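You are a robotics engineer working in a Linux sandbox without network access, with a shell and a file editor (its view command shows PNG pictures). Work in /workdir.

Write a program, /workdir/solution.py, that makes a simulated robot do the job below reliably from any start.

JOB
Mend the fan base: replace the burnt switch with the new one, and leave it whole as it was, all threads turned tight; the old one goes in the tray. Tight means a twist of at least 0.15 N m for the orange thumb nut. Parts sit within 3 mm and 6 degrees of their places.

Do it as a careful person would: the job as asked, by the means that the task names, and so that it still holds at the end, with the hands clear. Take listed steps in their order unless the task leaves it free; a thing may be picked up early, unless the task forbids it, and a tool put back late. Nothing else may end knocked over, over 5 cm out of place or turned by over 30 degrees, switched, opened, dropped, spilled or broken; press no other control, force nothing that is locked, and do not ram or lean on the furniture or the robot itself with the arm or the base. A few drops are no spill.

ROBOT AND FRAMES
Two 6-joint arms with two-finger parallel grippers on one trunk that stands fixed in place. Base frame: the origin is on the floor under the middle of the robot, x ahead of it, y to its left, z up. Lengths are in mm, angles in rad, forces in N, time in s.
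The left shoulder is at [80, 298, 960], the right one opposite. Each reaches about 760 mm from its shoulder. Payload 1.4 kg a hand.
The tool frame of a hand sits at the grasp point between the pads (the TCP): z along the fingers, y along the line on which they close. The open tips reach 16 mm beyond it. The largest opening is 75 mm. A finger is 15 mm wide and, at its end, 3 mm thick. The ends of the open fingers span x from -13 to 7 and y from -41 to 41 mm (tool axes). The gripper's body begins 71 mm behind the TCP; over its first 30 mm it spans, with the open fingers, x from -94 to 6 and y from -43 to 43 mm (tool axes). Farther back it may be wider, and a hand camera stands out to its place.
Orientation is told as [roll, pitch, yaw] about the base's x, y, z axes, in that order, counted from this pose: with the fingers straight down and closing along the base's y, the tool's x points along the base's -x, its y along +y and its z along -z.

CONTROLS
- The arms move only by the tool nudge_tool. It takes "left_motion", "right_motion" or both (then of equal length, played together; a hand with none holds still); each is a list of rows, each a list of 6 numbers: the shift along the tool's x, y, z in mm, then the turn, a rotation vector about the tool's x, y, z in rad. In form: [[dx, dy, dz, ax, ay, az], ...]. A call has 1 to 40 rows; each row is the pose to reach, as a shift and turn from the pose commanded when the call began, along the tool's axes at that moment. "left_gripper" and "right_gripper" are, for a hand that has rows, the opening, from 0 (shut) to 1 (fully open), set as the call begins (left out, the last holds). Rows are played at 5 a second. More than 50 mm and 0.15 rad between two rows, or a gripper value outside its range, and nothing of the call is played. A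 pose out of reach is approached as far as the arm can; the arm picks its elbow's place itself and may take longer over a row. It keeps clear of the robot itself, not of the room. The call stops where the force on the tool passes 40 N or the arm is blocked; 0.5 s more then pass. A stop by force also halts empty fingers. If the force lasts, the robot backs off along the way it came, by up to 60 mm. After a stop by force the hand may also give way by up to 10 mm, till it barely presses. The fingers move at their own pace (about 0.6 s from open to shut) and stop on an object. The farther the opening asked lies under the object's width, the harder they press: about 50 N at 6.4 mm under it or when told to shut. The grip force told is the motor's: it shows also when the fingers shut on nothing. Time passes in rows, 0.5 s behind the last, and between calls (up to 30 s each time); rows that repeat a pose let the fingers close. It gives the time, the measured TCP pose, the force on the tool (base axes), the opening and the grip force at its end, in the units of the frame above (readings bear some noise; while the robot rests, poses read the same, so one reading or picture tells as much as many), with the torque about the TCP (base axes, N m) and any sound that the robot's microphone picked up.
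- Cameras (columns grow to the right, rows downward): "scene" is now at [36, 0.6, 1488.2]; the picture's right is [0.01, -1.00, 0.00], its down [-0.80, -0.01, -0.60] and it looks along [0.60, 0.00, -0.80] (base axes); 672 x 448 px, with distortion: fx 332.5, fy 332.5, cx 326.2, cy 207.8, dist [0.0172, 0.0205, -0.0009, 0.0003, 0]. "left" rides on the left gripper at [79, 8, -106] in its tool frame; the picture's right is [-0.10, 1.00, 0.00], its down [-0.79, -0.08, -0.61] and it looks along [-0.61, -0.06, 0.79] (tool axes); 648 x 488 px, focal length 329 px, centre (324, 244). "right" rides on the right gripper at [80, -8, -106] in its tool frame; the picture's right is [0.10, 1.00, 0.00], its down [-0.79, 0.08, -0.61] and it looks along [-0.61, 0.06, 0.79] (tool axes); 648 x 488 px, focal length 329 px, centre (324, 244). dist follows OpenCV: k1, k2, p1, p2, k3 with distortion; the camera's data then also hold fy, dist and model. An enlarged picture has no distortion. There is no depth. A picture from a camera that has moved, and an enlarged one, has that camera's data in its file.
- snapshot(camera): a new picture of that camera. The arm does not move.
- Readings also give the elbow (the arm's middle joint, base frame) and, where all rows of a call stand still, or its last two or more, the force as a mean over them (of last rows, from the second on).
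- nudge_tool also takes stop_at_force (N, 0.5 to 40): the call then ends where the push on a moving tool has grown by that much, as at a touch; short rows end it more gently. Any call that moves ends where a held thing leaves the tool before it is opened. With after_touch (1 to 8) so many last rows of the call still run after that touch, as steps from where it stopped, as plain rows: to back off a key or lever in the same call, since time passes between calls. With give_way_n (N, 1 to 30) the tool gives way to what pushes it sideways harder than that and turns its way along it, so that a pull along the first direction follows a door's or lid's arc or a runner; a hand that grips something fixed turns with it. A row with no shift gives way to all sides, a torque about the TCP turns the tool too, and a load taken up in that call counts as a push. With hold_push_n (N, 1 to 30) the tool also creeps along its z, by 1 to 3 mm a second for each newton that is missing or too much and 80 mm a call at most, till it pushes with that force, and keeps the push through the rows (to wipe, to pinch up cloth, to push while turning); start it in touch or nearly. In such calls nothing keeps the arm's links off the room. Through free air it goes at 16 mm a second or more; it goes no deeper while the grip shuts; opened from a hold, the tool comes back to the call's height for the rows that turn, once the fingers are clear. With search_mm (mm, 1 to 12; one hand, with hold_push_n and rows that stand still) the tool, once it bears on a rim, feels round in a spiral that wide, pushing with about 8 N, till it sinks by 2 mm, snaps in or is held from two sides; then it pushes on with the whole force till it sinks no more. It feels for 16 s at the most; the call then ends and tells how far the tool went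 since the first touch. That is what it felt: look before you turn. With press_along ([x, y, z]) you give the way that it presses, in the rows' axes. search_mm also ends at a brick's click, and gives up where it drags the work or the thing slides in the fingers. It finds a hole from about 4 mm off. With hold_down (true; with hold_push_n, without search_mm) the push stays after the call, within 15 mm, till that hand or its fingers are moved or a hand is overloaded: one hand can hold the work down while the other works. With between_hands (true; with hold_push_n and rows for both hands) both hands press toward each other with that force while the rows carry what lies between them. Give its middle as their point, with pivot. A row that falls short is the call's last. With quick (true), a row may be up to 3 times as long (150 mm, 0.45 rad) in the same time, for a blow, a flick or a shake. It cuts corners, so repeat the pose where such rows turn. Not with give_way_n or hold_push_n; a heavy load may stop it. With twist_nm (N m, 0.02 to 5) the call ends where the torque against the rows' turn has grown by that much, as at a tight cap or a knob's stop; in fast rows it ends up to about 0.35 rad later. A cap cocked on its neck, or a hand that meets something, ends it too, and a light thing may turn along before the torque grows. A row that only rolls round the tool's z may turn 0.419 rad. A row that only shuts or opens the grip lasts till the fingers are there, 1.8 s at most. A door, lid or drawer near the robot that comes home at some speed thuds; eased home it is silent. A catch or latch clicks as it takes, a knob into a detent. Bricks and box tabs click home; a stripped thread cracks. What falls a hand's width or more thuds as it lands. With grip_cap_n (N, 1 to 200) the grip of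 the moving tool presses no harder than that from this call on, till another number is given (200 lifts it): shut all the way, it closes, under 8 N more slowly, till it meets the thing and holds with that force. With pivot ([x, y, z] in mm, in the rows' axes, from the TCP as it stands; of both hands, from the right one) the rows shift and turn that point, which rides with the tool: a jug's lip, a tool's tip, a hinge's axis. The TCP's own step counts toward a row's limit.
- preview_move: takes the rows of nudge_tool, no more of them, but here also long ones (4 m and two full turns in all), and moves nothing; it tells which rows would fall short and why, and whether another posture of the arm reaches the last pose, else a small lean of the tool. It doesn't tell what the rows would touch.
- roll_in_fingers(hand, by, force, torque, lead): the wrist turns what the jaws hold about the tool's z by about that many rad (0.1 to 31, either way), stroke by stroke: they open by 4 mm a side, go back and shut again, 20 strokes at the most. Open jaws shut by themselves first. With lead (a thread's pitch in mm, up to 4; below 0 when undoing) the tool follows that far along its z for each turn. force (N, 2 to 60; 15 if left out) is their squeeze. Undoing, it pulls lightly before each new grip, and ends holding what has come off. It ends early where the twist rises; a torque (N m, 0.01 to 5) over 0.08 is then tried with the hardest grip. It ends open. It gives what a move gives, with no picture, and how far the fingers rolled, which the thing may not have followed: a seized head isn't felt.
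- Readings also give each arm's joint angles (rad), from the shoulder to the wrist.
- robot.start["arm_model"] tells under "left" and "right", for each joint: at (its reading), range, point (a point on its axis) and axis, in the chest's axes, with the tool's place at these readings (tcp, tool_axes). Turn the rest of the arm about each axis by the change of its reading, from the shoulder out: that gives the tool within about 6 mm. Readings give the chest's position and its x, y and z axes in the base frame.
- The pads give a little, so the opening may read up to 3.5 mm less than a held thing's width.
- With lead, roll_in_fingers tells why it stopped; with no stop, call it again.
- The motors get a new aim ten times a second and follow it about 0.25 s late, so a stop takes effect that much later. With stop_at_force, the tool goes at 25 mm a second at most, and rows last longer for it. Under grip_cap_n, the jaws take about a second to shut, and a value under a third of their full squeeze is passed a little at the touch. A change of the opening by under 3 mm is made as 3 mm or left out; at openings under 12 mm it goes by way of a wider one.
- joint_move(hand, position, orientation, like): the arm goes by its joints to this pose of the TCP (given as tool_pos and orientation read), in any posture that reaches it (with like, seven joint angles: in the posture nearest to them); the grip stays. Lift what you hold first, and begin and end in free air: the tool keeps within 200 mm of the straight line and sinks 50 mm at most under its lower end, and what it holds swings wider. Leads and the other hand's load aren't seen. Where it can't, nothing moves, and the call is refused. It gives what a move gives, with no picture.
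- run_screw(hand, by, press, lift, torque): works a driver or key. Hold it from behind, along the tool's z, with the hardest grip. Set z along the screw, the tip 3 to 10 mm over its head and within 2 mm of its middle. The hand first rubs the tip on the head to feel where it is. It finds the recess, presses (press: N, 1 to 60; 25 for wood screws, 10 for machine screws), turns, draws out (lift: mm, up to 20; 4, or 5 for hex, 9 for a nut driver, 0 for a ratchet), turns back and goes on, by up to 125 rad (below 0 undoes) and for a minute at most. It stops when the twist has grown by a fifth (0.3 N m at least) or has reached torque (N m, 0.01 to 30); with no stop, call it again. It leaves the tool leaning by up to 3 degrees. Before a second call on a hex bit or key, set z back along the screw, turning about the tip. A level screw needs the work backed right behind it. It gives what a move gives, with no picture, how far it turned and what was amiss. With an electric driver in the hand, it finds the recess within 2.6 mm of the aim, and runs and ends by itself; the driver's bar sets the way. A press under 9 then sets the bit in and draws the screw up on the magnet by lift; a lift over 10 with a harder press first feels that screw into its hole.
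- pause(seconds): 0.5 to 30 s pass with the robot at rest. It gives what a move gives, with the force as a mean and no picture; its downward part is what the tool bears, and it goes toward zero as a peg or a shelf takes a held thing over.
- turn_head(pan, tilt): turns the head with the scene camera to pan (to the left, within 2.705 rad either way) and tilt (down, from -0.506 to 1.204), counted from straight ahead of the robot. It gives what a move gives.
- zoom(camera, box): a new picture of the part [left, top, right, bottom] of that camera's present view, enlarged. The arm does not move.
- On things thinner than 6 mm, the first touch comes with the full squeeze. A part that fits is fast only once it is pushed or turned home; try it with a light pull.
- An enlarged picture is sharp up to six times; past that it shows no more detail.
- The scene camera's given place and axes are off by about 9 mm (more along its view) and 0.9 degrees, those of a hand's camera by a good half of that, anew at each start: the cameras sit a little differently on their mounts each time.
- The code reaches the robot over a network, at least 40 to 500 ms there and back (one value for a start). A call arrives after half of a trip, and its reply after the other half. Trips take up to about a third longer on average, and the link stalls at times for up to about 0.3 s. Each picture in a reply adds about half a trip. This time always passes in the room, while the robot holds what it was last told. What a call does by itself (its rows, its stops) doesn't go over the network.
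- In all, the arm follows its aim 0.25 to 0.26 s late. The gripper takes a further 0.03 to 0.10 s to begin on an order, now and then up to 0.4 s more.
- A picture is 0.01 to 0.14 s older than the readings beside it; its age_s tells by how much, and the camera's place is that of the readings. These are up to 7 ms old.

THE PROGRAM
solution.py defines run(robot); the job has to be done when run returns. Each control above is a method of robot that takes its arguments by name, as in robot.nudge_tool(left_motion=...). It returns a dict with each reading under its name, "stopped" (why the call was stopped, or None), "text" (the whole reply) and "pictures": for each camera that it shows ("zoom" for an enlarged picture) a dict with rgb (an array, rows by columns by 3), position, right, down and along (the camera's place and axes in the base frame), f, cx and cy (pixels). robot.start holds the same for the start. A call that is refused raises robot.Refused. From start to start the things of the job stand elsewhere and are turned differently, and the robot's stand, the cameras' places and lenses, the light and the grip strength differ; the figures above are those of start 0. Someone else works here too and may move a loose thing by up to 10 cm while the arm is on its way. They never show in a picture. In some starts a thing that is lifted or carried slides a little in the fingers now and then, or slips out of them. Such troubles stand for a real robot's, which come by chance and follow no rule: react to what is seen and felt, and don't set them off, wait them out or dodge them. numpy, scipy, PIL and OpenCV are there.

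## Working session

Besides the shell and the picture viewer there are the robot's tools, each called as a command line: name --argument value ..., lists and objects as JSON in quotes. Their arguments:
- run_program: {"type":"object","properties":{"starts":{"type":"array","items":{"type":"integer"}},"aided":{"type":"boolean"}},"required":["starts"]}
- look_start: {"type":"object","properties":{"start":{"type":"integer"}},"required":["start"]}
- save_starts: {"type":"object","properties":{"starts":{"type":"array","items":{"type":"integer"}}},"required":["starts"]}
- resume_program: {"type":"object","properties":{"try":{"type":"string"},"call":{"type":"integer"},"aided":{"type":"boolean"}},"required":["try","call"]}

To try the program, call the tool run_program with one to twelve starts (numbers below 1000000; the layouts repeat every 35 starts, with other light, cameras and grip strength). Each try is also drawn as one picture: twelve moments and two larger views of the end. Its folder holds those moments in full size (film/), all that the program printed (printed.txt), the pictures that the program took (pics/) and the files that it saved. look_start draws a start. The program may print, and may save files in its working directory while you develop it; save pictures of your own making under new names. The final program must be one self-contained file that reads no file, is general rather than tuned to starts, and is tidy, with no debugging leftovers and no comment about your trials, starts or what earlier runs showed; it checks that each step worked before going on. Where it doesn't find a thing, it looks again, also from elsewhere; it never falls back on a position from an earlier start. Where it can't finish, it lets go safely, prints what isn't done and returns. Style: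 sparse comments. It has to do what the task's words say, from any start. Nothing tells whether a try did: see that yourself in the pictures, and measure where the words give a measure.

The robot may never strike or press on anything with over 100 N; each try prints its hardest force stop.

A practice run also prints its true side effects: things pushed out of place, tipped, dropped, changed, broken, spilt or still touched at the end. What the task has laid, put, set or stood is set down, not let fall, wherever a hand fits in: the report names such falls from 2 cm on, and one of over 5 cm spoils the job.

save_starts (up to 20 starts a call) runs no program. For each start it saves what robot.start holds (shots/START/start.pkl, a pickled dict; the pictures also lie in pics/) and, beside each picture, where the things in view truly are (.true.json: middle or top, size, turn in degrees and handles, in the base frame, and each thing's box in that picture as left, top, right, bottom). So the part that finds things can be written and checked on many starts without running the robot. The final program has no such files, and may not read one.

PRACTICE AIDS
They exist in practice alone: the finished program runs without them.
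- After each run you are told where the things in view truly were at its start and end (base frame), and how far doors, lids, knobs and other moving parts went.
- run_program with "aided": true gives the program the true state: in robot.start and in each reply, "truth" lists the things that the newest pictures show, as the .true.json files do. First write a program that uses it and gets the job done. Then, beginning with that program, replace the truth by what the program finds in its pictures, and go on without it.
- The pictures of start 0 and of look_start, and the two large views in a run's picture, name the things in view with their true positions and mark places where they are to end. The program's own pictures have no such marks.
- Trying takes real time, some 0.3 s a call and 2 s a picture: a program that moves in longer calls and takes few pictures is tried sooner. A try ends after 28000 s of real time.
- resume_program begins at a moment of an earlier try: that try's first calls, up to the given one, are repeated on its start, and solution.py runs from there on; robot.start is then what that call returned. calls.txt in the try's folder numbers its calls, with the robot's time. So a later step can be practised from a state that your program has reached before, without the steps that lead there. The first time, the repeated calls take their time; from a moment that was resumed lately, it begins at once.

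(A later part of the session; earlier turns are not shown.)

View /tmp/m.jpg

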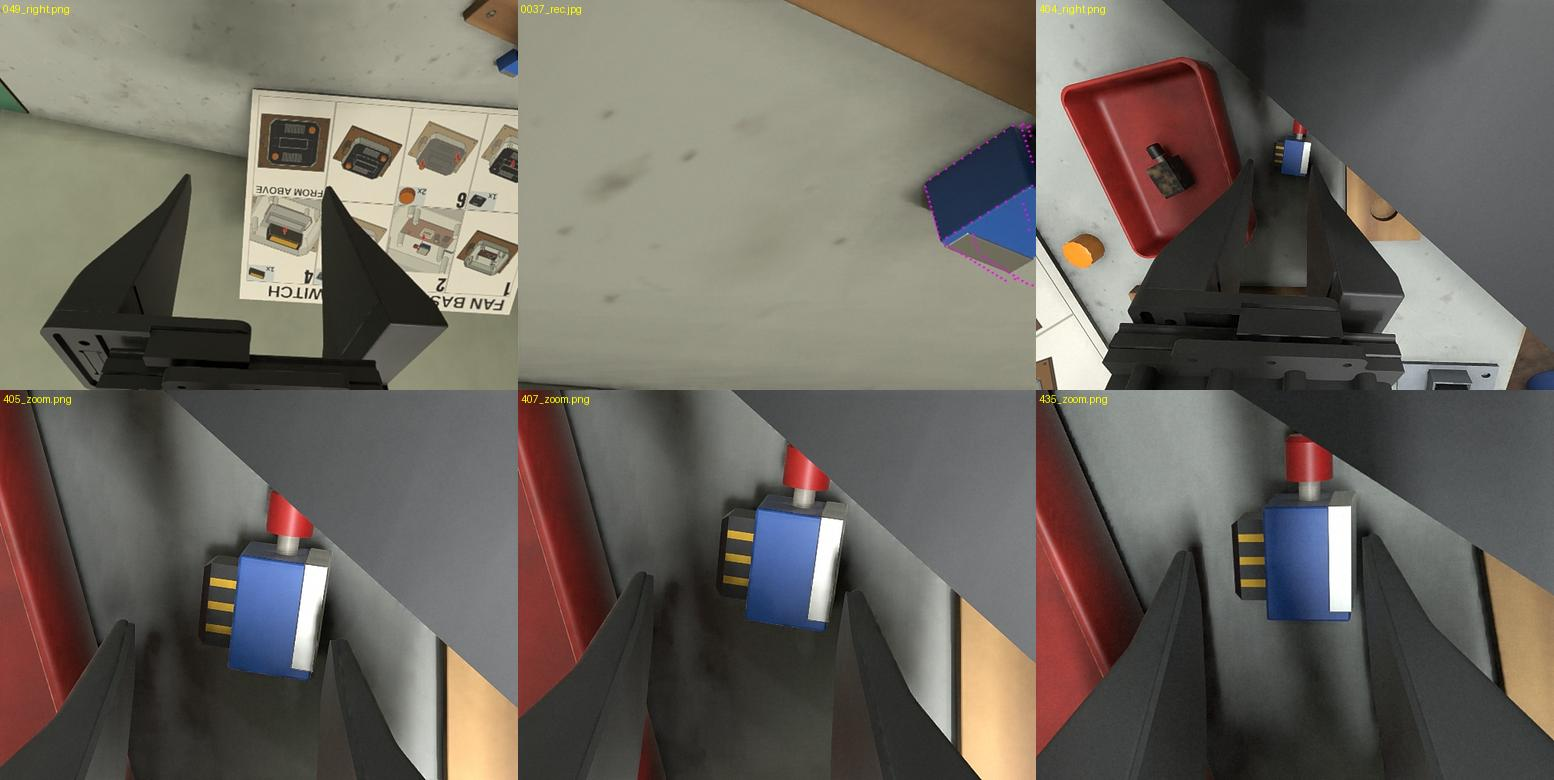

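```bash
cd /workdir; cd runs/032_start42/pics; python ../../../dev/mont.py /tmp/m.jpg 3 0.75 011_scene.png 016_left.png 019_left.png 032_right.png 042_left.png 044_left.png; cd /workdir; cat src/c_vis.py
```

```text
# ---------------------------------------------------------------- pictures

LAYERS = {'grey': lambda r, g, b: (r + g + b) / 3, 'dark': lambda r, g, b: -np.maximum(np.maximum(r, g), b),
          'pale': lambda r, g, b: np.minimum(r, b), 'orange': lambda r, g, b: r - b, 'blue': lambda r, g, b: b - r,
          'red': lambda r, g, b: r - g}


def ratio(a, b):
    return (a - b) / (a + b + 8)


TINTS = {'blue': lambda r, g, b, white: (ratio(b, r) - 0.16) / 0.07,
         'red': lambda r, g, b, white: (ratio(r, g) - ratio(g, b) - 0.16) / 0.08,
         'orange': lambda r, g, b, white: np.maximum(np.minimum(ratio(g, b) - 0.28, ratio(r, g) - 0.06),
                                                     np.minimum(ratio(r, b) - 0.14, -0.001)) / 0.05,
         'dark': lambda r, g, b, white: (0.5 - np.maximum(r, b) / white) / 0.15}


class View:
    """A picture. told is the camera's place as the robot gives it, cam the best estimate of it."""

    def __init__(self, pic, earlier=None):
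        self.rgb = np.ascontiguousarray(pic['rgb'])
        self.f, self.c = float(pic['f']), np.array([pic['cx'], pic['cy']], float) - 0.5
        if pic.get('dist') is not None:
            lens = np.array([[self.f, 0, self.c[0]], [0, pic.get('fy', self.f), self.c[1]], [0, 0, 1]])
            flat = lens.copy()
            flat[1, 1] = self.f
            maps = cv2.initUndistortRectifyMap(lens, np.array(pic['dist'], float), None, flat, self.rgb.shape[1::-1], cv2.CV_32FC1)
            self.rgb = cv2.remap(self.rgb, *maps, cv2.INTER_LINEAR, borderMode=cv2.BORDER_REPLICATE)
        self.h, self.w = self.rgb.shape[:2]
        self.channels = cv2.GaussianBlur(self.rgb.astype(np.float32), (0, 0), 0.7).transpose(2, 0, 1)
        self.white = max(np.percentile(self.channels.max(0), 85), 0.8 * earlier.white if earlier else 1)
        axes = np.c_[pic['right'], pic['down'], pic['along']]
        self.told = pose(Rotation.from_matrix(axes).as_matrix(), pic['position'])
        self.cam = self.told
        self.hand = []
        self.cache = {}

    def project(self, Pc):
        Pc = np.asarray(Pc, float)
        return Pc[..., :2] / np.maximum(Pc[..., 2:], 1.) * self.f + self.c

    def pixel(self, P):
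        return self.project(apply(inv(self.cam), P))

    def rays(self, uv):
        uv = (np.asarray(uv, float) - self.c) / self.f
        return np.concatenate([uv, np.ones(uv.shape[:-1] + (1,))], -1)

    def on_plane(self, uv, z):
        d = self.rays(uv) @ self.cam[:3, :3].T
        return self.cam[:3, 3] + d * ((z - self.cam[2, 3]) / np.minimum(d[..., 2:], -1e-3))

    def inside(self, uv, margin=2):
        return (uv > margin).all(-1) & (uv < np.array([self.w, self.h]) - 1 - margin).all(-1)

    def shows(self, Pc, blockers=()):
        """Which points, given in the camera's frame, are in plain sight."""
        seen = self.inside(self.project(Pc)) & (Pc[:, 2] > 10)
        for s in self.hand:
            seen &= ~s.hides(np.zeros(3), Pc, 0.5)
        for s in blockers:
            seen &= ~s.hides(np.zeros(3), Pc, -0.3)
        return seen

    def box(self, P, margin):
        """The part of the picture to enlarge so that it shows these points, with a margin in mm."""
        Pc = apply(inv(self.cam), P)
        uv, size = self.project(Pc), np.array([self.w, self.h])
        share = (np.ptp(uv, axis=0) + 2 * margin * self.f / max(Pc[:, 2].min(), 50)) / size
        half = size * np.clip(share.max(), 1 / 6, 1) / 2
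        middle = np.clip((uv.min(0) + uv.max(0)) / 2, half, size - half)
        return [int(round(x)) for x in np.r_[middle - half, middle + half]]

    def layer(self, name):
        if name not in self.cache:
            self.cache[name] = LAYERS[name](*self.channels)
        return self.cache[name]

    def tint(self, name):
        """From -1 to 1, how surely each pixel has this colour."""
        if (name,) not in self.cache:
            self.cache[name, ] = np.clip(TINTS[name](*self.channels, self.white), -1, 1).astype(np.float32)
        return self.cache[name, ]

    def mask(self, solids, grow=0):
        """The pixels that solids in the room cover."""
        mask = np.zeros((self.h, self.w), np.uint8)
        for s in placed(solids, inv(self.cam)):
            if s.corners[:, 2].min() > 1:
                cv2.fillConvexPoly(mask, cv2.convexHull(self.project(s.corners).round().astype(np.int32)), 1)
            else:
                coarse = np.moveaxis(np.mgrid[0:self.h:4, 0:self.w:4][::-1], 0, 2) + 1.5
                mask |= cv2.resize(np.isfinite(s.entry(np.zeros(3), self.rays(coarse))).astype(np.uint8), (self.w, self.h))
        return cv2.dilate(mask, np.ones((2 * grow + 1,) * 2, np.uint8)) > 0

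    def slopes(self, name, blur):
        if (name, blur) not in self.cache:
            im = cv2.GaussianBlur(self.layer(name), (0, 0), blur)
            g = np.dstack([cv2.Sobel(im, cv2.CV_32F, 1, 0), cv2.Sobel(im, cv2.CV_32F, 0, 1)]) * (blur / 8)
            self.cache[name, blur] = g / (np.linalg.norm(g, axis=2, keepdims=True) + 4)
        return self.cache[name, blur]

    def sample(self, name, uv):
        uv = np.asarray(uv, np.float32)
        flat = uv.reshape(-1, uv.shape[-2], 2)
        return cv2.remap(self.layer(name), flat[..., 0], flat[..., 1], cv2.INTER_LINEAR,
                         borderMode=cv2.BORDER_REPLICATE).reshape(uv.shape[:-1])


class Edges:
    """Points along a thing's edges: place, direction, the side on which the layer is higher, and that layer."""

    def __init__(self):
        self.P, self.D, self.B, self.layer = np.zeros((0, 3)), np.zeros((0, 3)), np.zeros((0, 3)), np.zeros(0, 'U6')

    def add(self, P, D, B, layer):
        self.P = np.r_[self.P, P]
        self.D = np.r_[self.D, np.broadcast_to(D, P.shape)]
        self.B = np.r_[self.B, np.broadcast_to(B, P.shape)]
        self.layer = np.r_[self.layer, np.broadcast_to(layer, len(P))]
        return self

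    def line(self, a, b, high=(0, 0, 0), layer='grey', n=8):
        a, b = np.array(a, float), np.array(b, float)
        t = (np.arange(n)[:, None] + 0.75) / (n + 0.5)
        return self.add(a + (b - a) * t, unit(b - a), np.array(high, float), layer)

    def loop(self, corners, inward, layer='grey', step=4.):
        """A level outline; inward is 1 if the inside is higher, -1 if lower, 0 if it may be either."""
        for a, b in zip(corners, np.roll(corners, -1, 0)):
            self.line(a, b, inward * np.cross(UP, unit(b - a)), layer, max(2, int(np.linalg.norm(b - a) / step + 0.3)))
        return self

    def ring(self, middle, r, inward, layer='grey', n=24):
        a = np.arange(n) * 2 * np.pi / n
        out = np.c_[np.cos(a), np.sin(a), 0 * a]
        return self.add(middle + r * out, np.cross(UP, out), -inward * out, layer)

    def join(self, other, T=np.eye(4)):
        return self.add(apply(T, other.P), other.D @ T[:3, :3].T, other.B @ T[:3, :3].T, other.layer)

    def only(self, keep):
        return Edges().add(self.P[keep], self.D[keep], self.B[keep], self.layer[keep])

    def thinned(self, most):
        return self.only(np.arange(len(self.P)) % (1 + len(self.P) // most) == 0)

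    def seen(self, view, T, blockers=()):
        """The part in plain sight, with the thing at T and the blockers in the camera's frame."""
        return self.only(view.shows(apply(T, self.P), blockers))


def edge_normals(view, e, T):
    Pc = apply(T, e.P)
    t = view.project(Pc + e.D @ T[:3, :3].T * 0.1) - view.project(Pc)
    return np.c_[-t[:, 1], t[:, 0]] / np.maximum(np.linalg.norm(t, axis=1, keepdims=True), 1e-9)


def edge_motion(view, e, T, n):
    """How far each point moves across its edge in the picture for each part of a twist."""
    Pc = apply(T, e.P)
    G = np.c_[n, -(n * Pc[:, :2]).sum(1) / Pc[:, 2]] * (view.f / Pc[:, 2:]) @ T[:3, :3]
    return np.c_[G, np.cross(e.P, G)]


def match_edges(view, e, T, reach):
    """For each point: the best step in the picture within reach, the edge's normal and a weight."""
    Pc, n = apply(T, e.P), edge_normals(view, e, T)
    uv, t = view.project(Pc), n[:, ::-1] * [1, -1]
    sign = np.sign(((view.project(Pc + e.B @ T[:3, :3].T * 0.1) - uv) * n).sum(1))[:, None]
    s = span(np.ceil(reach) + 1, 0.5)
    grid = uv[:, None, None] + span(1.5, 1.5)[:, None, None] * t[:, None, None] + s[:, None] * n[:, None, None]
    profile = np.zeros((len(uv), len(s)))
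    for name in set(e.layer):
        profile[e.layer == name] = view.sample(name, grid[e.layer == name]).mean(1)
    g, s = profile[:, 2:] - profile[:, :-2], s[1:-1]
    g = np.where(sign == 0, np.abs(g), g * sign) * view.inside(uv)[:, None]
    peak = np.zeros_like(g)
    peak[:, 1:-1] = g[:, 1:-1] * ((g[:, 1:-1] >= g[:, :-2]) & (g[:, 1:-1] > g[:, 2:]) & (g[:, 1:-1] > 2))
    i, j = np.arange(len(g)), np.argmax(np.sqrt(np.abs(peak)) * np.exp(-0.5 * (s / reach) ** 2), 1)
    top, j = peak[i, j], np.clip(j, 1, len(s) - 2)
    a, b, c = g[i, j - 1], g[i, j], g[i, j + 1]
    off = s[j] + np.clip(0.25 * (a - c) / np.minimum(a - 2 * b + c, -1e-6), -0.5, 0.5)
    return uv + n * off[:, None], n, top / (top + 8.)


class Fit:
    """Moves a model (T takes it to the camera's frame) onto the picture's edges.

    spread is the covariance of the twist from the pose that was expected."""

    def __init__(self, view, e, T, reaches, spread, expected=None):
        expected = T if expected is None else expected
        stiff = np.linalg.inv(np.diag(np.square(spread)) if np.ndim(spread) == 1 else spread)
        self.T, self.share, self.count, self.info = T, 0., 0, np.zeros((6, 6))
        if len(e.P) < 6:
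            return
        for reach in reaches:
            q, n, w = match_edges(view, e, T, reach)
            scale = max(0.5, reach / 3)
            for _ in range(3):
                r = ((view.project(apply(T, e.P)) - q) * n).sum(1)
                J = edge_motion(view, e, T, n)
                weight = w / (1 + (r / scale) ** 2) ** 2 / (4 * scale ** 2)
                self.info = J.T @ (J * weight[:, None])
                T = T @ twist(np.linalg.solve(self.info + stiff, -J.T @ (weight * r) - stiff @ untwist(inv(expected) @ T)))
        self.good = (np.abs(r) < max(0.8, reaches[-1] / 3)) & (w > 0)
        self.T, self.share, self.count = T, self.good.mean(), int(self.good.sum())


def score_poses(view, e, Ts, blur=1.5):
    """How well the model's edges agree with the picture at each of many poses, from 0 to 1."""
    if len(e.P) == 0:
        return np.zeros(len(Ts))
    scores = []
    P, D, B = (x.astype(np.float32) for x in (e.P, e.D, e.B))
    for chunk in np.array_split(np.asarray(Ts, np.float32), 1 + len(Ts) * max(len(P), 16) // 300000):
        Rt = chunk[:, :3, :3].transpose(0, 2, 1)
        Pc, Dc, Bc = P @ Rt + chunk[:, None, :3, 3], D @ Rt, B @ Rt
        xy = Pc[..., :2] / np.maximum(Pc[..., 2:], 1)
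        t = Dc[..., :2] - xy * Dc[..., 2:]
        n = t[..., ::-1] * np.float32([-1, 1]) / (np.linalg.norm(t, axis=2, keepdims=True) + 1e-9)
        sign = np.sign((n * (Bc[..., :2] - xy * Bc[..., 2:])).sum(2))
        uv = (xy * view.f + view.c).astype(np.float32)
        total = 0
        for name in set(e.layer):
            k = e.layer == name
            s = (cv2.remap(view.slopes(name, blur), uv[:, k, 0], uv[:, k, 1], cv2.INTER_LINEAR) * n[:, k]).sum(2)
            total = total + (np.where(sign[:, k] == 0, s, np.maximum(s * sign[:, k], 0)) ** 2).sum(1)
        scores.append(total / len(P))
    return np.concatenate(scores)


def best_pose(view, e, Ts, blur=1.5):
    return Ts[score_poses(view, e.thinned(120), Ts, blur).argmax()]


def finger_edges(width):
    e = Edges()
    for side in (1, -1):
        flip, out = np.array([1, side, 1]), np.array([0, side, 0])
        for a, b, sign, n in [((5.9, 3.45, 11.9), (5.85, 6.88, -7.1), 1, 10), ((6.23, 8.51, -14.1), (6.21, 19.86, -41.1), 1, 14),
                              ((6.57, 0.03, 16), (-4.64, -0.06, 16), -1, 5), ((-4.64, -0.06, 16), (-17.05, 0, 2.9), -1, 8),
                              ((-17.05, 0, 2.9), (-31.94, 0.94, -14.1), -1, 12)]:
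            e.line(a * flip + out * width / 2, b * flip + out * width / 2, sign * out, n=n)
        e.line((6.57, side * (width / 2 + 0.3), 14.9), (6.57, side * (width / 2 + 2.2), 14.9), UP, n=3)
    return e


def find_mount(view, hand, width):
    """Where a hand's camera truly sits in the tool frame, from the outline of the fingers."""
    e, told = finger_edges(width), inv(TOLD_MOUNT[hand])
    T = best_pose(view, e, grid_moves(span(14, 1), span(14, 1), span(24, 3)) @ told)
    fit = Fit(view, e, T, [4, 3, 2, 2], (8, 8, 8, .007, .007, .007), told)
    return inv(fit.T), fit.share
```

View /tmp/m.jpg

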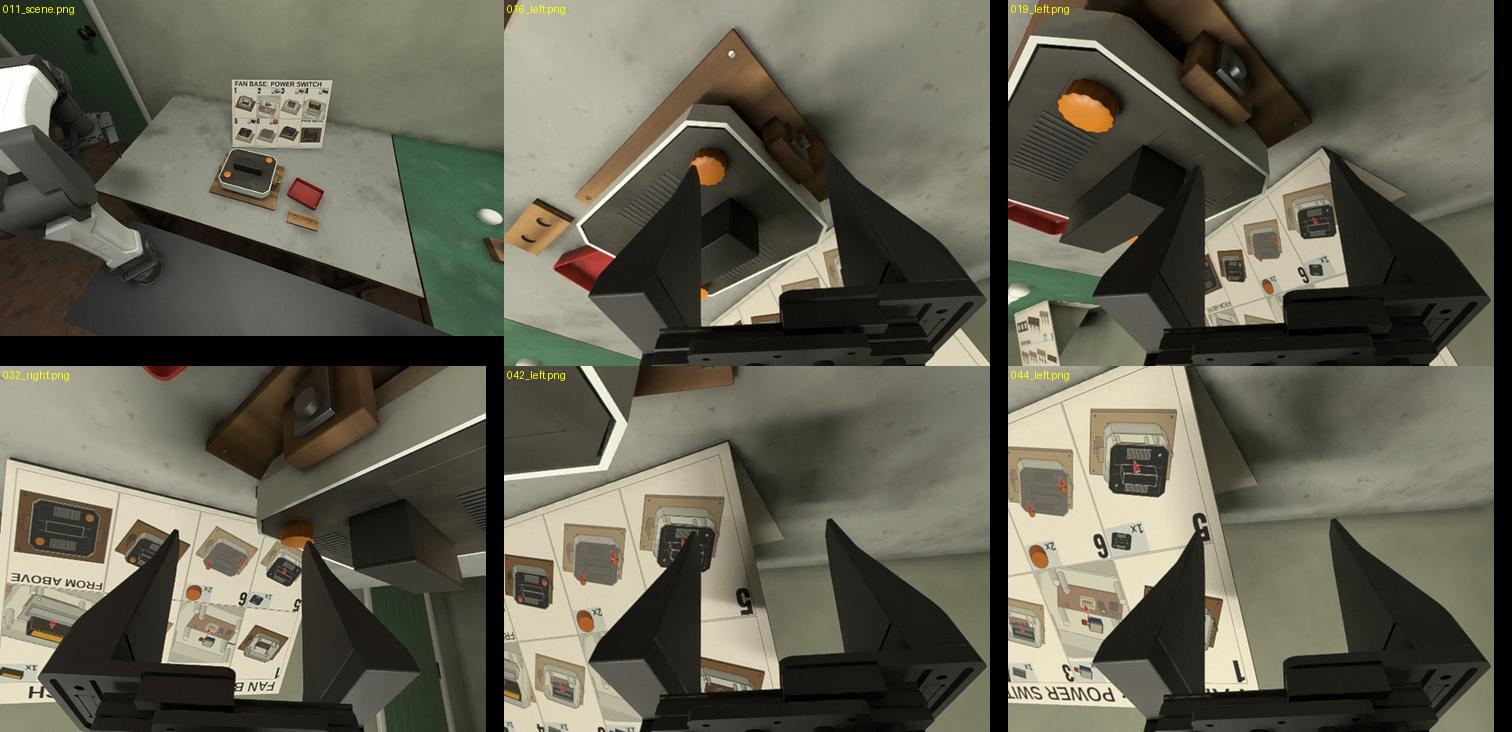

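```bash
cd /workdir; cat src/d_body.py src/e_parts.py
```

```text
# ---------------------------------------------------------------- finding shapes in pictures

class Shape:
    """Convex pieces, each with its colour (None: its edges are not looked for), and marks on them.

    rim: the edges by which it is looked for on the table. rough: how far the true surface strays from the pieces."""

    def __init__(self, pieces, step, marks=None, rim=None, rough=0.1):
        self.pieces, self.marks, self.rim, self.rough = pieces, marks or Edges(), rim or marks, rough
        self.solids, self.colours = [s for s, _ in pieces], np.array([c or '' for _, c in pieces])
        self.corners = np.concatenate([s.corners for s in self.solids])
        self.middle = (self.corners.min(0) + self.corners.max(0)) / 2
        self.radius = np.linalg.norm(self.corners - self.middle, axis=1).max()
        rows = []
        for k in np.flatnonzero(self.colours):
            hull = ConvexHull(self.solids[k].corners)
            normals = hull.equations[:, :3]
            for (i, j), other in np.ndenumerate(hull.neighbors):
                if other > i and normals[i] @ normals[other] < 0.999:
                    a, b = hull.points[np.sort(np.delete(hull.simplices[i], j))]
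                    n = max(1, round(np.linalg.norm(b - a) / step))
                    rows += [np.r_[a + (b - a) * (m + 0.75) / (n + 0.5), unit(b - a), normals[i], normals[other], k] for m in range(n)]
        self.rows = np.reshape(rows, (-1, 13))

    def edges(self, eye):
        """The outlines, folds and marks that are seen from a point."""
        P, D, N1, N2, owner = np.split(self.rows, [3, 6, 9, 12], 1)
        sight = (eye - P) / np.linalg.norm(eye - P, axis=1, keepdims=True)
        a, b = (sight * N1).sum(1), (sight * N2).sum(1)
        rim = a * b < 0
        fold = (np.minimum(a, b) > 0.2) & ((N1 * N2).sum(1) < 0.6)
        P, D, out, colour, rim = (x[rim | fold] for x in (P, D, N1 + N2, self.colours[owner[:, 0].astype(int)], rim))
        plain = rim & (colour != 'grey')
        for s, c in self.pieces:
            plain &= ~((colour == c) & np.isfinite(s.entry(eye, P + 0.7 * out - eye)))
        e = Edges().add(P, D, -out * plain[:, None], np.where(plain, colour, 'grey')).join(self.marks)
        return e.only(~np.any([s.hides(eye, e.P, -0.15) for s in self.solids], 0))

    def paint(self, T, rays):
        """The colour that each of the camera's rays meets, with the shape at T in the camera's frame."""
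        depth = np.array([s.entry(inv(T)[:3, 3], rays @ T[:3, :3]) for s in self.solids])
        return np.where(np.isfinite(depth.min(0)), self.colours[depth.argmin(0)], '')


def track(view, shape, expected, spread, blockers=()):
    """Fits a shape that is expected at a pose, within the spread; all is in the camera's frame."""
    def edges(T):
        return shape.edges(inv(T)[:3, 3]).seen(view, T, placed(blockers, T @ inv(expected)))

    e = edges(expected)
    if len(e.P) < 12:
        return Fit(view, Edges(), expected, [], spread)
    root = np.linalg.cholesky(spread + 1e-10 * np.eye(6))
    J = edge_motion(view, e, expected, edge_normals(view, e, expected)) @ root
    sizes, modes = np.linalg.eigh(J.T @ J / len(J))
    sizes, modes = np.sqrt(np.maximum(sizes[2:], 1e-6)), root @ modes[:, 2:]
    step = 1.5
    while np.prod(2 * np.floor(2.5 * sizes / step) + 1) > 5000:
        step *= 1.15
    grid = np.reshape(np.meshgrid(*[span(np.floor(2.5 * s / step), 1) * step / s for s in sizes]), (4, -1)).T
    tries = expected @ twists(grid @ modes.T)
    scores = score_poses(view, e.thinned(140), tries, round(max(1., 0.6 * step), 1)) * np.exp(-0.015 * (grid ** 2).sum(1))
    fine = max(np.clip(view.f / 600, 1, 1.6), 1.5 * shape.rough * view.f / apply(expected, shape.middle)[2])
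    fits = []
    for _ in range(3):
        k = scores.argmax()
        rough = Fit(view, edges(tries[k]), tries[k], [2 * step + 3, 1.5 * step + 2, step + 2], 3 * spread, expected)
        fits.append(Fit(view, edges(rough.T), rough.T, np.array([4, 3, 2, 2]) * fine, 2 * spread, expected))
        scores[np.linalg.norm((grid - grid[k]) * sizes, axis=1) < 2.5 * step] = 0
        if fits[-1].share > 0.7:
            break
    return max(fits, key=lambda fit: fit.share * fit.count)


def window(view, shape, T, size, n):
    """A square grid of pixels round a shape, so many of its radii wide."""
    middle = apply(T, shape.middle)
    line = (np.arange(n) - (n - 1) / 2) * size * shape.radius * view.f / middle[2] / n
    return (view.project(middle) + np.dstack(np.meshgrid(line, line))).astype(np.float32)


def tints_in(view, shape, uv, depth, blockers):
    """The picture's colours on a grid of pixels; 0 where something stands before that depth."""
    clear = view.shows(view.rays(uv).reshape(-1, 3) * depth, blockers).reshape(uv.shape[:2])
    blur = max(0.3, (uv[0, 1, 0] - uv[0, 0, 0]) / 2.5)
    return {c: cv2.remap(cv2.GaussianBlur(view.tint(c), (0, 0), blur), uv, None, cv2.INTER_LINEAR) * clear
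            for c in set(shape.colours) & set(TINTS)}


def stencil(painted, colour):
    """Weights that favour the colour where it is painted, and its absence just outside and where grey is."""
    own = (painted == colour).astype(np.float32)
    around = cv2.dilate(own, np.ones((5, 5))) * (painted == '') + (painted == 'grey') * (colour == 'blue') * 2
    return (own - 0.5 * around) * (0.5 if colour == 'dark' else 1)


def likeness(view, shape, T, blockers=()):
    """From -1 to 1, how well the picture's colours agree with the shape at T."""
    uv = window(view, shape, T, 2.4, 40)
    painted = shape.paint(T, view.rays(uv))
    tints = tints_in(view, shape, uv, apply(T, shape.middle)[2] - 0.5 * shape.radius, blockers)
    pairs = [(stencil(painted, c) * (t != 0), t) for c, t in tints.items()]
    return sum((w * t).sum() for w, t in pairs) / (sum(np.abs(w).sum() for w, _ in pairs) + 10)


def likely_poses(view, shape, tries, blockers, count):
    """Slides each of the poses, which share a middle, over the picture's colours, and gives the best few."""
    middle = apply(tries[0], shape.middle)
    uv = window(view, shape, tries[0], 4.8, 56)
    tints = tints_in(view, shape, uv, middle[2] - shape.radius, blockers)
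    rays = view.rays(uv[14:42, 14:42])
    found = []
    for T in tries:
        painted = shape.paint(T, rays)
        scores = sum(cv2.matchTemplate(t.astype(np.float32), stencil(painted, c).astype(np.float32), cv2.TM_CCORR) for c, t in tints.items())
        _, score, _, at = cv2.minMaxLoc(scores)
        found.append((score, shift(*(np.array(at) - 14) * 4.8 * shape.radius / 56) @ T))
    best = []
    for _, T in sorted(found, key=lambda pair: -pair[0]):
        if len(best) < count and all(gap(T, other)[1] > 0.4 for other in best):
            best.append(T)
    return best


# ---------------------------------------------------------------- the things

STUDS = [(-56., 68.), (56., -68.)]
HALF_TURN = pose(rz(np.pi))
SOCKET = pose(rz(-np.pi / 2), (0, -4, 39))
X_AXIS, Y_AXIS = np.eye(3)[:2]
PITCH, THREAD = 1., 6.


def housing_shape():
    outer, inner = outline(90, 100, 80, 20), outline(86.8, 96.8, 80, 18.4)
    solids = walls(outer, inner, 62) + [block(90, 100, 12, 24, cut=20), block(105, 135, 0, 12), block(23, 54, 24, 30.7),
                                        block(9, 12.5, 30, 39, (0, -4)), post(4.8, 30, 50, (0, 19))]
    marks = Edges().loop(outer, 1, 'pale').loop(inner, -1, 'pale').loop(outline(105, 135, 12), 1, 'orange', 8)
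    marks.loop(outline(23, 54, 30.7), -1, 'pale', 6).loop(outline(9.05, 12.55, 39, at=(0, -4)), 1, step=2)
    for x in (1, -1):
        solids.append(block(22, 16, 12, 66, (0, 116 * x)))
        for y in (1, -1):
            solids += [post(5.8, 24, 76, (56 * x, 68 * y)), post(5.4, 24, 66 if x == y else 60, (33 * x, 46 * y))]
            marks.ring(np.array([56 * x, 68 * y, 76]), 6, 1, 'pale', 12)
    return Shape([(s, None) for s in solids] + [(prism(2.95, 76, 88.7, at, 0.6, 12), 'orange') for at in STUDS], 2, marks)


# Thickens the housing's wall for planning, so that it cannot slip between the points that stand for a hand.
LINING = walls(outline(88, 98, 80, 19), outline(72, 82, 80, 12), 62)


def switch_shape(body, top, button):
    """The origin is under the middle of the body, x along the button, with the plug below."""
    along = pose(ry(np.pi / 2), (0, 0, 8))
    plug = Solid(np.r_[outline(8.2, 4.1, 0.5), outline(8.2, 4.1, -5.7), outline(7.1, 3, -7.1)])
    return Shape([(block(11, 8, 0, 16), body), (block(10.15, 8.2, 12.2, 16.3, (1.15, 0)), top), (plug, 'dark'),
                  (prism(4.55, 15.3, 23.2, bevel=0.8).at(along), button), (prism(2.1, 10, 16, n=8).at(along), top)], 1.5)


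def cover_shape():
    marks = Edges()
    for x, y in STUDS:
        marks.ring(np.array([x, y, 0]), 4.5, 0, n=12)
    rim = Edges().loop(outline(85.5, 95.5, 0, 17.7), 1, 'dark', 6)
    return Shape([(block(85.5, 95.5, -4, 0, cut=17.7), 'dark'), (block(18.5, 56, -1, 41), 'dark')], 4, marks, rim)


def battery_shape():
    """The battery in its carrier. They are moved as one, by the walls of the carrier's pocket."""
    pieces = [(block(12, 48.5, 0, 52), 'dark'), (block(8.1, 40, 51, 52.2), 'orange'),
              (block(42, 58, -3, 0), 'dark'), (block(15.3, 52, -1, 11), 'dark')]
    marks = Edges().ring(np.array([33, 46, 0]), 3.8, 0, n=12).ring(np.array([-33, -46, 0]), 3.8, 0, n=12)
    rim = Edges().loop(outline(42, 58, 0), 1, 'dark', 5).loop(outline(8.1, 40, 52.2), 1, 'orange')
    return Shape(pieces, 3.5, marks, rim)


def tray_shape():
    rim = outline(60.3, 45.5, 28, 7)
    solids = walls(rim, outline(55, 40, 28, 6), 28) + [block(56, 41, 0, 4, cut=6)]
    return Shape([(s, None) for s in solids], 4, Edges().loop(rim, 1, 'red'))


def leaflet_shape():
    a, b, c, d = [-96, 210, 2], [-96, -210, 2], [55, -210, 265], [55, 210, 265]
    marks = Edges().line(a, b, UP, n=24).line(b, c, Y_AXIS, n=16).line(c, d, -UP, n=24).line(d, a, -Y_AXIS, n=16)
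    return Shape([(Solid([a, b, c, d, [97, 210, 0], [97, -210, 0]]), None)], 4, marks)


class Thing:
    """Something in the room; pose is where it was last seen or put."""

    def __init__(self, name, shape, at=None):
        self.name, self.shape, self.pose = name, shape, at

    @property
    def solids(self):
        return [] if self.pose is None else placed(self.shape.solids, self.pose)

    @property
    def middle(self):
        return apply(self.pose, self.shape.middle)


class Part(Thing):
    """A thing that is carried.

    downs: the directions that may point down when it lies. holds: for each way of gripping it, the point between
    the pads, the line on which they close, the width there and how far ahead of the TCP that point lies.
    twins: how many turns about its z look alike. lift: how far it goes straight up from its seat.
    mouths: the heights over its seat at which it has to fit over or into something. push: the force that seats it."""

    def __init__(self, name, shape, colour, downs, holds, squeeze, lift, mouths, push, twins=1, step=10 * DEG):
        super().__init__(name, shape)
        self.colour, self.twins, self.step = colour, twins, step
        self.squeeze, self.lift, self.mouths, self.push = squeeze, lift, mouths, push
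        self.small = shape.radius < 30
        self.skin = np.concatenate([s.skin(6 if self.small else 16) for s in shape.solids])
        self.home = self.arm = self.in_hand = self.width = None
        self.reserved = []
        self.seated, self.lost, self.doubt, self.turns = True, False, 4., 0.
        self.rests, self.slack = zip(*[self.resting(unit(down)) for down in downs])
        self.attitudes = [self.all_round(rest[:3, :3]) for rest in self.rests]
        self.ring = round(2 * np.pi / step)
        grips, widths = [], []
        for point, axis, width, ahead in holds:
            for y in (axis, -axis):
                for angle in np.arange(self.ring) * step:
                    z = rot(y * angle) @ (X_AXIS if y[2] else -UP)
                    R = np.c_[np.cross(y, z), y, z]
                    grips.append(pose(R, point - R @ [1, 0, ahead]))
                    widths.append(width)
        self.grips, self.widths = np.array(grips), np.array(widths)
        self.usable = np.array([clearance(apply(G, hand_skin('left', self.opening(w))), shape.solids, 5) > 1
                                for G, w in zip(grips, widths)])

    def all_round(self, R):
        alike = self.twins if abs(R[2, 2]) > 0.99 else 1
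        return [rz(yaw) @ R for yaw in np.arange(0, 2 * np.pi / alike - 1e-3, (15 if self.small else 10) * DEG)]

    def opening(self, width):
        return min(75., width + (14 if self.small else 22))

    def resting(self, down):
        """Its pose when it lies on the face nearest to down, and how far off that it may be let go."""
        hull = Solid(self.shape.corners)
        normal = hull.planes[(hull.planes[:, :3] @ down).argmax(), :3]
        R = swing(normal, -UP)
        centre = max(self.shape.solids, key=lambda s: np.ptp(s.corners, axis=0).prod()).middle
        P = (self.shape.corners - centre) @ R.T
        height = -P[:, 2].min()
        foot = ConvexHull(P[P[:, 2] < 0.4 - height, :2])
        return pose(R, height * UP - R @ centre), 0.55 * np.arctan2(-foot.equations[:, 2].max(), height)

    def slack_at(self, T):
        return self.slack[np.argmax([rest[2, :3] @ T[2, :3] for rest in self.rests])]

    def matches(self, view, fit, blockers):
        """Whether a fit shows this part."""
        if fit.count < 20 or fit.share < 0.3:
            return False
        like = likeness(view, self.shape, fit.T, blockers)
        trace('matches', self, fit, like)  # DEV
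        if self.colour == 'dark':
            return like + fit.share > 0.6 or (fit.share > 0.55 and fit.count > 60)
        return like + fit.share > 0.75 or (fit.share > 0.6 and fit.count > 30)

    def right_way(self, view, T, blockers):
        return T

    def nearest_twin(self, T, like):
        return min((T @ pose(rz(2 * np.pi * k / self.twins)) for k in range(self.twins)), key=lambda W: gap(W, like)[1])


def make_switch(name, shape, colour):
    holds = [((0, 0, 9.5), Y_AXIS, 16, 12.5), ((6.1, 0, 8), X_AXIS, 34, 12.5), ((0, 0, 4.6), UP, 23.3, 12.5)]
    return Part(name, shape, colour, [-UP, Y_AXIS, -Y_AXIS, UP, -X_AXIS], holds, 40, 45, [7.1], 33, step=5 * DEG)


class Nut(Part):
    def __init__(self, name):
        holds = [((0, 0, 7.5), rz(a) @ X_AXIS, 25.5, 13.5) for a in (0, 60 * DEG, 120 * DEG)] + [((0, 0, 7.5), UP, 15, 8.)]
        shape, side = Shape([(prism(12.55, 0.5, 13.8, n=24), 'orange')], 2, rough=0.3), rz(97.5 * DEG) @ X_AXIS
        super().__init__(name, shape, 'orange', [-UP, UP, side], holds, 40, 30, [8.7], 4, 12, 5 * DEG)
        self.attitudes = [self.all_round(rx(angle * DEG)) for angle in (0, 90, 20, 45, 65)]

    def right_way(self, view, T, blockers):
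        """Its pose in the camera's frame, turned over if need be: the ends look alike but for the hole in the underside."""
        facing = unit(inv(T)[:3, 3] - self.shape.middle)[2]
        x, y = np.meshgrid(span(8, 0.5), span(8, 0.5))
        face, r = apply(T, np.dstack([x, y, 0 * x + (13.8 if facing > 0 else 0.5)])), np.hypot(x, y)
        light = 8 - view.sample('dark', view.project(face))
        hole = np.percentile(light[r < 3], 25) / np.percentile(light[(r > 5.5) & (r < 8)], 25)
        trace('hole', self, facing, hole)  # DEV
        if abs(facing) < 0.25 or not view.shows(face[r < 4], blockers).all() or (hole < 0.72) == (facing < 0):
            return T
        return T @ shift(*self.shape.middle) @ pose(rx(np.pi)) @ shift(*-self.shape.middle)


def make_cover():
    return Part('cover', cover_shape(), 'dark', [-UP], [((0, 0, 25), X_AXIS, 37, 0.)], 40, 58, [39.2, 12.7], 8, 2)


def make_battery():
    return Part('battery', battery_shape(), 'dark', [-UP], [((0, 0, 22), X_AXIS, 30.6, -4.)], 40, 40, [6], 8, 2)
```

```bash
cd /workdir; cat src/b_kin.py; sed -n 1,200p dev/devlog.py | head -150
```

```text
# ---------------------------------------------------------------- the robot's build

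SIDE = {'left': 1., 'right': -1.}
FINGERS_DOWN = np.diag([-1., 1., -1.])
# The elbow is kept bent: nearly straight, it does not follow well and spoils the force readings.
Q_LOW = np.array([-1.9, -1.47, 0.6, -1.47, 0.2, -2.])
Q_HIGH = np.array([1.9, 2., 2.9, 1.48, 2.94, 2.])
Q_REST = np.array([-0.8, 0.05, 1.55, 1.35, np.pi / 2, 0.])
UPPER_ARM, FOREARM, FOREARM_ANGLE, WRIST = 264., np.hypot(245, 60), np.arctan2(60, 245), 74.
WRIST_TO_TCP = np.array([44., 0., 166.3])
TOLD_MOUNT = {'left': pose(rot([-0.4962, -0.5473, 1.6021]), [79.47, 7.77, -105.6]),
              'right': pose(rot([-0.5332, -0.4836, 1.4159]), [79.47, -7.77, -105.6])}


def shoulder(hand):
    return np.array([60., 300. * SIDE[hand], 960.])


def tool_axes(yaw, lean=0.):
    """Fingers down and turned by yaw, with their tips leaning ahead by lean."""
    return rz(yaw) @ ry(-lean) @ FINGERS_DOWN


def arm_points(hand, q):
    """For one set of joint angles or many: the tool's pose, and the places of the elbow and the two wrist joints."""
    s, (turn, lift, elbow, bend, tip, roll) = SIDE[hand], q.T
    pitch = lift + elbow + bend - np.pi / 2
    rises = np.array([np.pi / 2 - lift, np.pi / 2 - lift - elbow + FOREARM_ANGLE, -pitch]).T
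    out, up = (np.cumsum(f(rises) * [UPPER_ARM, FOREARM, WRIST], -1).T for f in (np.cos, np.sin))
    joints = shoulder(hand) + np.stack([(out + 20) * np.cos(turn), (out + 20) * np.sin(-s * turn), up], -1)
    R = Rotation.from_euler('ZYX', np.array([-s * turn, pitch - np.pi / 2, s * (tip - np.pi / 2)]).T)
    T = np.zeros(q.shape[:-1] + (4, 4)) + np.eye(4)
    T[..., :3, :3] = (R * Rotation.from_rotvec(np.multiply.outer(s * roll, UP))).as_matrix() @ FINGERS_DOWN
    T[..., :3, 3] = joints[2] + T[..., :3, :3] @ WRIST_TO_TCP
    return T, joints


def forward(hand, q):
    return arm_points(hand, q)[0]


def solve_arm(hand, T, least_bend=0.):
    """The joint angles for one tool pose or many; out of reach, the elbow has its least bend."""
    s, R = SIDE[hand], T[..., :3, :3]
    w = T[..., :3, 3] - R @ WRIST_TO_TCP - shoulder(hand)
    azimuth = np.arctan2(w[..., 1], w[..., 0])
    c, n = np.cos(azimuth)[..., None], np.sin(azimuth)[..., None]
    ahead, aside, up = c * R[..., 0, :] + n * R[..., 1, :], c * R[..., 1, :] - n * R[..., 0, :], R[..., 2, :]
    pitch = np.arctan2(-up[..., 2], ahead[..., 2])
    x, z = np.hypot(w[..., 0], w[..., 1]) - 20. - WRIST * np.cos(pitch), w[..., 2] + WRIST * np.sin(pitch)
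    bend = np.arccos(np.clip((x * x + z * z - UPPER_ARM ** 2 - FOREARM ** 2) / (2 * UPPER_ARM * FOREARM), -1, np.cos(least_bend)))
    lift = np.pi / 2 - np.arctan2(z, x) - np.arctan2(FOREARM * np.sin(bend), UPPER_ARM + FOREARM * np.cos(bend))
    elbow = bend + FOREARM_ANGLE
    hinge = -np.sin(pitch)[..., None] * ahead - np.cos(pitch)[..., None] * up
    return np.stack([-s * azimuth, lift, elbow, pitch - lift - elbow + np.pi / 2,
                     np.pi / 2 + s * np.arcsin(np.clip(aside[..., 2], -1, 1)), s * np.arctan2(hinge[..., 1], hinge[..., 0])], -1)


def leaned(hand, T, angle):
    """One tool pose or many, turned about the TCP so that the tips lean farther from the shoulder."""
    out = (T[..., :3, 3] - T[..., :3, :3] @ WRIST_TO_TCP - shoulder(hand)) * [1, 1, 0]
    axis = np.cross(out, UP) / np.linalg.norm(out, axis=-1, keepdims=True)
    T = T.copy()
    T[..., :3, :3] = Rotation.from_rotvec(axis * angle).as_matrix() @ T[..., :3, :3]
    return T


def eased(hand, T):
    """The tool pose, with a little more lean where the elbow or the wrist's hinge is at its end."""
    for angle in np.arange(0, 8, 0.25) * DEG:
        q = solve_arm(hand, leaned(hand, T, angle))
        if q[2] > Q_LOW[2] and q[3] < Q_HIGH[3]:
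            return leaned(hand, T, angle)
    return T


def jacobian(hand, q):
    """The tool's motion, in its own axes, for each joint's."""
    back = inv(forward(hand, q))
    return np.array([untwist(back @ T) / 1e-4 for T in forward(hand, q + 1e-4 * np.eye(6))]).T


# z, the back edge's x, and the thickness
FINGER_PROFILE = [(16., -4.5, 3.), (-10., -30., 7.5), (-34., -55., 17.), (-49., -92., 25.), (-66., -94., 25.)]


def finger_piece(a, b, side):
    return Solid([(x, side * y, z) for z, back, thick in (a, b) for x in (back, 6.5) for y in (0, thick)])


def finger_skin():
    z = np.r_[16:-34:-4, -34:-49:-2.5, -49:-66:-8]
    heights, backs, thicknesses = np.transpose(FINGER_PROFILE[::-1])
    return np.concatenate([np.c_[x, y, z] for x in (np.interp(z, heights, backs), 6.5 + 0 * z)
                           for y in (np.interp(z, heights, thicknesses), 0 * z)])


FINGER = {side: [finger_piece(a, b, side) for a, b in zip(FINGER_PROFILE, FINGER_PROFILE[1:])] for side in (1, -1)}
FINGER_SKIN = finger_skin()
PALM = [block(50, 45, -101, -62, (-44, 0)), post(32, -170, -101, (-44, 0))]
PALM_SKIN = np.concatenate([s.skin(24) for s in PALM + [block(50, 8, -128, -112, (30, 0))]])
CAMERA_SKIN = block(15, 11, -17, 1).skin(16)


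def hand_solids(width):
    return PALM + [s.at(shift(y=side * width / 2)) for side in (1, -1) for s in FINGER[side]]


def hand_skin(hand, width):
    finger = FINGER_SKIN + [0, width / 2, 0]
    return np.concatenate([finger, finger * [1, -1, 1], PALM_SKIN, apply(TOLD_MOUNT[hand], CAMERA_SKIN)])


def arm_solids(hand, T):
    elbow, hinge, wrist = arm_points(hand, solve_arm(hand, T))[1]
    return [rod(shoulder(hand), elbow, 55), rod(elbow, hinge, 50), rod(hinge, wrist, 45)] + placed(hand_solids(75), T)


SHELF = block(165, 430, 500, 850)
TRUNK = [SHELF, post(50, 850, 1450)] + [post(58, 850, 990, shoulder(hand)[:2]) for hand in SIDE]


import pickle, time, os, traceback
np.set_printoptions(precision=2,suppress=True,linewidth=220)
LOGF=open('log.txt','w')
ROOM=[None]
def log(*a):
    print(*a,file=LOGF,flush=True)
def FF():
    return np.eye(4) if ROOM[0] is None or ROOM[0].base.pose is None else ROOM[0].base.pose
def rel(T):
    return (inv(FF())@T)[:3,3]
def show(T):
    return f"{rel(T).round(1)} tilt {np.degrees(tilt(T)):.1f} yaw {np.degrees(heading(inv(FF())@T)):.1f}"
def tw(T):
    x=untwist(T); return f"{x[:3].round(1)} {np.degrees(x[3:]).round(1)}"
def overlay(tag,view,shape,T):
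    if not DRAW: return
    im=np.ascontiguousarray(view.rgb[...,::-1]).copy()
    e=shape.edges(inv(T)[:3,3]).seen(view,T)
    for u in view.project(apply(T,e.P)):
        if np.abs(u).max()<1e4: cv2.circle(im,tuple(int(x) for x in np.round(u*16)),14,(255,0,255),-1,cv2.LINE_AA,4)
    os.makedirs('ov',exist_ok=True); cv2.imwrite(f'ov/{CALLS[0]:04d}_{tag}.jpg',im)
DRAW=True
CALLS=[0]; TROUBLES=[]
def trace(kind,*a):
    c=f'{CALLS[0]:4d}'
    if kind=='send':
        arm,n,grip,opt=a; r=arm.reply
        extra={k:v for k,v in r.items() if not k.startswith(('left_','right_','chest','head p','truth','text','pictures')) and k!='t' and v is not None and 'joints allow' not in k}
        opt={k:v for k,v in opt.items() if 'gripper' not in k}
        log(f"{c} {r['t']:.0f} {arm.hand[0]} n{n}",'' if grip is None else f'g{grip:.0f}',rel(arm.pose).round(1),'lag',(arm.reading[:3,3]-arm.cmd[:3,3]).round(1),np.degrees(rotvec(arm.reading[:3,:3]@arm.cmd[:3,:3].T)).round(1),'F',arm.force.round(1),'M',arm.torque,'w',arm.width,opt or '',extra or '')
    elif kind=='sight':
        arm,view,fit,exp,shape=a
        tool=arm.true_of(view.reading); new=tool@arm.mount@exp@inv(fit.T)@inv(arm.mount)
        name=next((t.name for t in [ROOM[0].base,ROOM[0].tray]+ROOM[0].parts if t.shape is shape),'?')
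        log(c,'  sight',name,round(fit.share,2),fit.count,'change',(new[:3,3]-tool[:3,3]).round(1),np.degrees(rotvec(new[:3,:3]@tool[:3,:3].T)).round(2))
        if fit.count: overlay('sight',view,shape,fit.T)
    elif kind=='measure':
        part,view,fit=a
        log(c,'  measure',part.name,round(fit.share,2),fit.count,'change',tw(part.arm.mount@fit.T@inv(part.in_hand)),true_of(part,view.cam@fit.T)); overlay('measure',view,part.shape,fit.T)
    elif kind=='above':
        part,view,fit=a
        log(c,'  above',part.name,round(fit.share,2),fit.count,show(view.cam@fit.T),'was',show(part.arm.pose@part.in_hand),true_of(part,view.cam@fit.T)); overlay('above',view,part.shape,fit.T)
    elif kind=='hole': log(c,'    hole',round(a[1],2),round(float(a[2]),2))
    elif kind=='matches': log(c,'    likeness',round(a[2],2))
    elif kind=='mount': log(c,'mount',a[0].hand,a[1][:3,3],round(a[2],2))
    elif kind=='search':
        log(c,'search',a[0].name,round(a[1],2),'' if a[2] is None else show(a[2]))
        if a[2] is not None: overlay('search',a[3],a[0].shape,inv(a[3].cam)@a[2])
    elif kind=='recognise':
        part,view,score,T,like,share=a
        log(c,'recognise',part.name,round(like,2),round(share,2),'' if T is None else show(T)+true_of(part,T))
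        if T is not None: overlay('rec',view,part.shape,inv(view.cam)@T)
    elif kind=='plan':
        plan,cost,arm,G,w,op=a; T=plan.part.pose@G
        log(c,'PLAN',plan.part.name,'from',show(plan.part.pose),arm.hand,'width',w,op,'roll',round(np.degrees(T[2,1])),'lean',round(np.degrees(np.arcsin(-T[2,0]))),'cost',round(cost,2),'stops' if plan.stops is not None else '')
    elif kind=='trouble': log(c,'TROUBLE',a[0]); TROUBLES.append(CALLS[0])
    elif kind=='checkpoint': checkpoint(*a)
    else: log(c,kind.upper(),*[show(x) if isinstance(x,np.ndarray) and x.shape==(4,4) else x for x in a])
TRUTH=[None]; TF=[None]
TNAME={'near':'orange thumb nut','far':'orange thumb nut','cover':'cover','battery':'carrier','burnt':'burnt','new':'new switch'}
def truth_frame(robot):
    for t in robot.start.get('truth') or []:
        if t['name']=='black base cover': TF[0]=pose(rz((t['yaw']+90)*DEG),t['centre'][:2]+[740])
def true_of(part,T):
    if TRUTH[0] is None or TF[0] is None: return ''
    mine=apply(inv(FF())@T,part.shape.middle)
    c=[(apply(inv(TF[0]),t['centre']),t) for t in TRUTH[0] if TNAME[part.name.split()[0]] in t['name'] and 'centre' in t]
    if not c: return ''
    p,t=min(c,key=lambda x:np.linalg.norm(x[0]-mine))
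    return f" TRUE {p.round(1)} t{t.get('tilt')} err {(mine-p).round(1)}"
class Counted:
    def __init__(s,robot): s._r=robot
    def __getattr__(s,k):
        v=getattr(s._r,k)
        if k in('start','Refused'): return v
        def f(*a,**kw):
            r=v(*a,**kw); CALLS[0]+=1
            if 'truth' in r and k in('snapshot','zoom'): TRUTH[0]=r['truth']
            return r
        return f
PK=('pose','home','in_hand','width','seated','lost','turns','doubt')
def all_parts(R): return R.parts
def dump(R):
    return dict(calls=CALLS[0],head=R.head,table=R.table,bare=np.packbits(R.bare),top=np.packbits(R.top),tf=TF[0],things=[t.pose for t in (R.base,R.tray,R.leaflet)],
        clutter=[t.solids[0].corners for t in R.clutter],frame={k:v for k,v in R.frame.__dict__.items() if k in('f','c','h','w','told','cam','white')},
        parts=[dict({k:getattr(p,k,None) for k in PK},arm=p.arm and p.arm.hand,reserved=[s.corners for s in p.reserved]) for p in all_parts(R)],
        arms=[{k:v for k,v in A.__dict__.items() if k not in('robot','reply','frame')} for A in R.arms],
        frames=[{k:v for k,v in A.frame.__dict__.items() if k in('f','c','h','w','told','cam','white')} for A in R.arms])
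def bare_view(d):
    v=View.__new__(View); v.white=150; v.__dict__.update(d); return v
def restore(R,d):
    TF[0]=d.get('tf'); CALLS[0]=d['calls']; R.head,R.table=d['head'],d['table']; n=R.bare.size
    R.bare,R.top=(np.unpackbits(d[k])[:n].reshape(R.bare.shape)>0 for k in('bare','top'))
    for t,T in zip((R.base,R.tray,R.leaflet),d['things']): t.pose=T
    for c in d['clutter']: R.add_clutter(Solid(c))
    if len(d['parts'])==8: d['parts']=d['parts'][:3]+d['parts'][5:]
    R.frame=bare_view(d['frame'])
    for A,s,f in zip(R.arms,d['arms'],d['frames']): A.__dict__.update(s); A.frame=bare_view(f)
    for p,s in zip(all_parts(R),d['parts']):
        p.__dict__.update({k:v for k,v in s.items() if v is not None or k not in('turns','doubt')}); p.arm=next((A for A in R.arms if A.hand==s['arm']),None); p.reserved=[Solid(c) for c in s['reserved']]
def resync_all(R):
    for A in R.arms: A.take(R.robot.start); A.resync()
def checkpoint(step):
    log('CHECKPOINT',step,'call',CALLS[0]); pickle.dump(dict(dump(ROOM[0]),step=step),open(f'state{step}.pkl','wb'))
```

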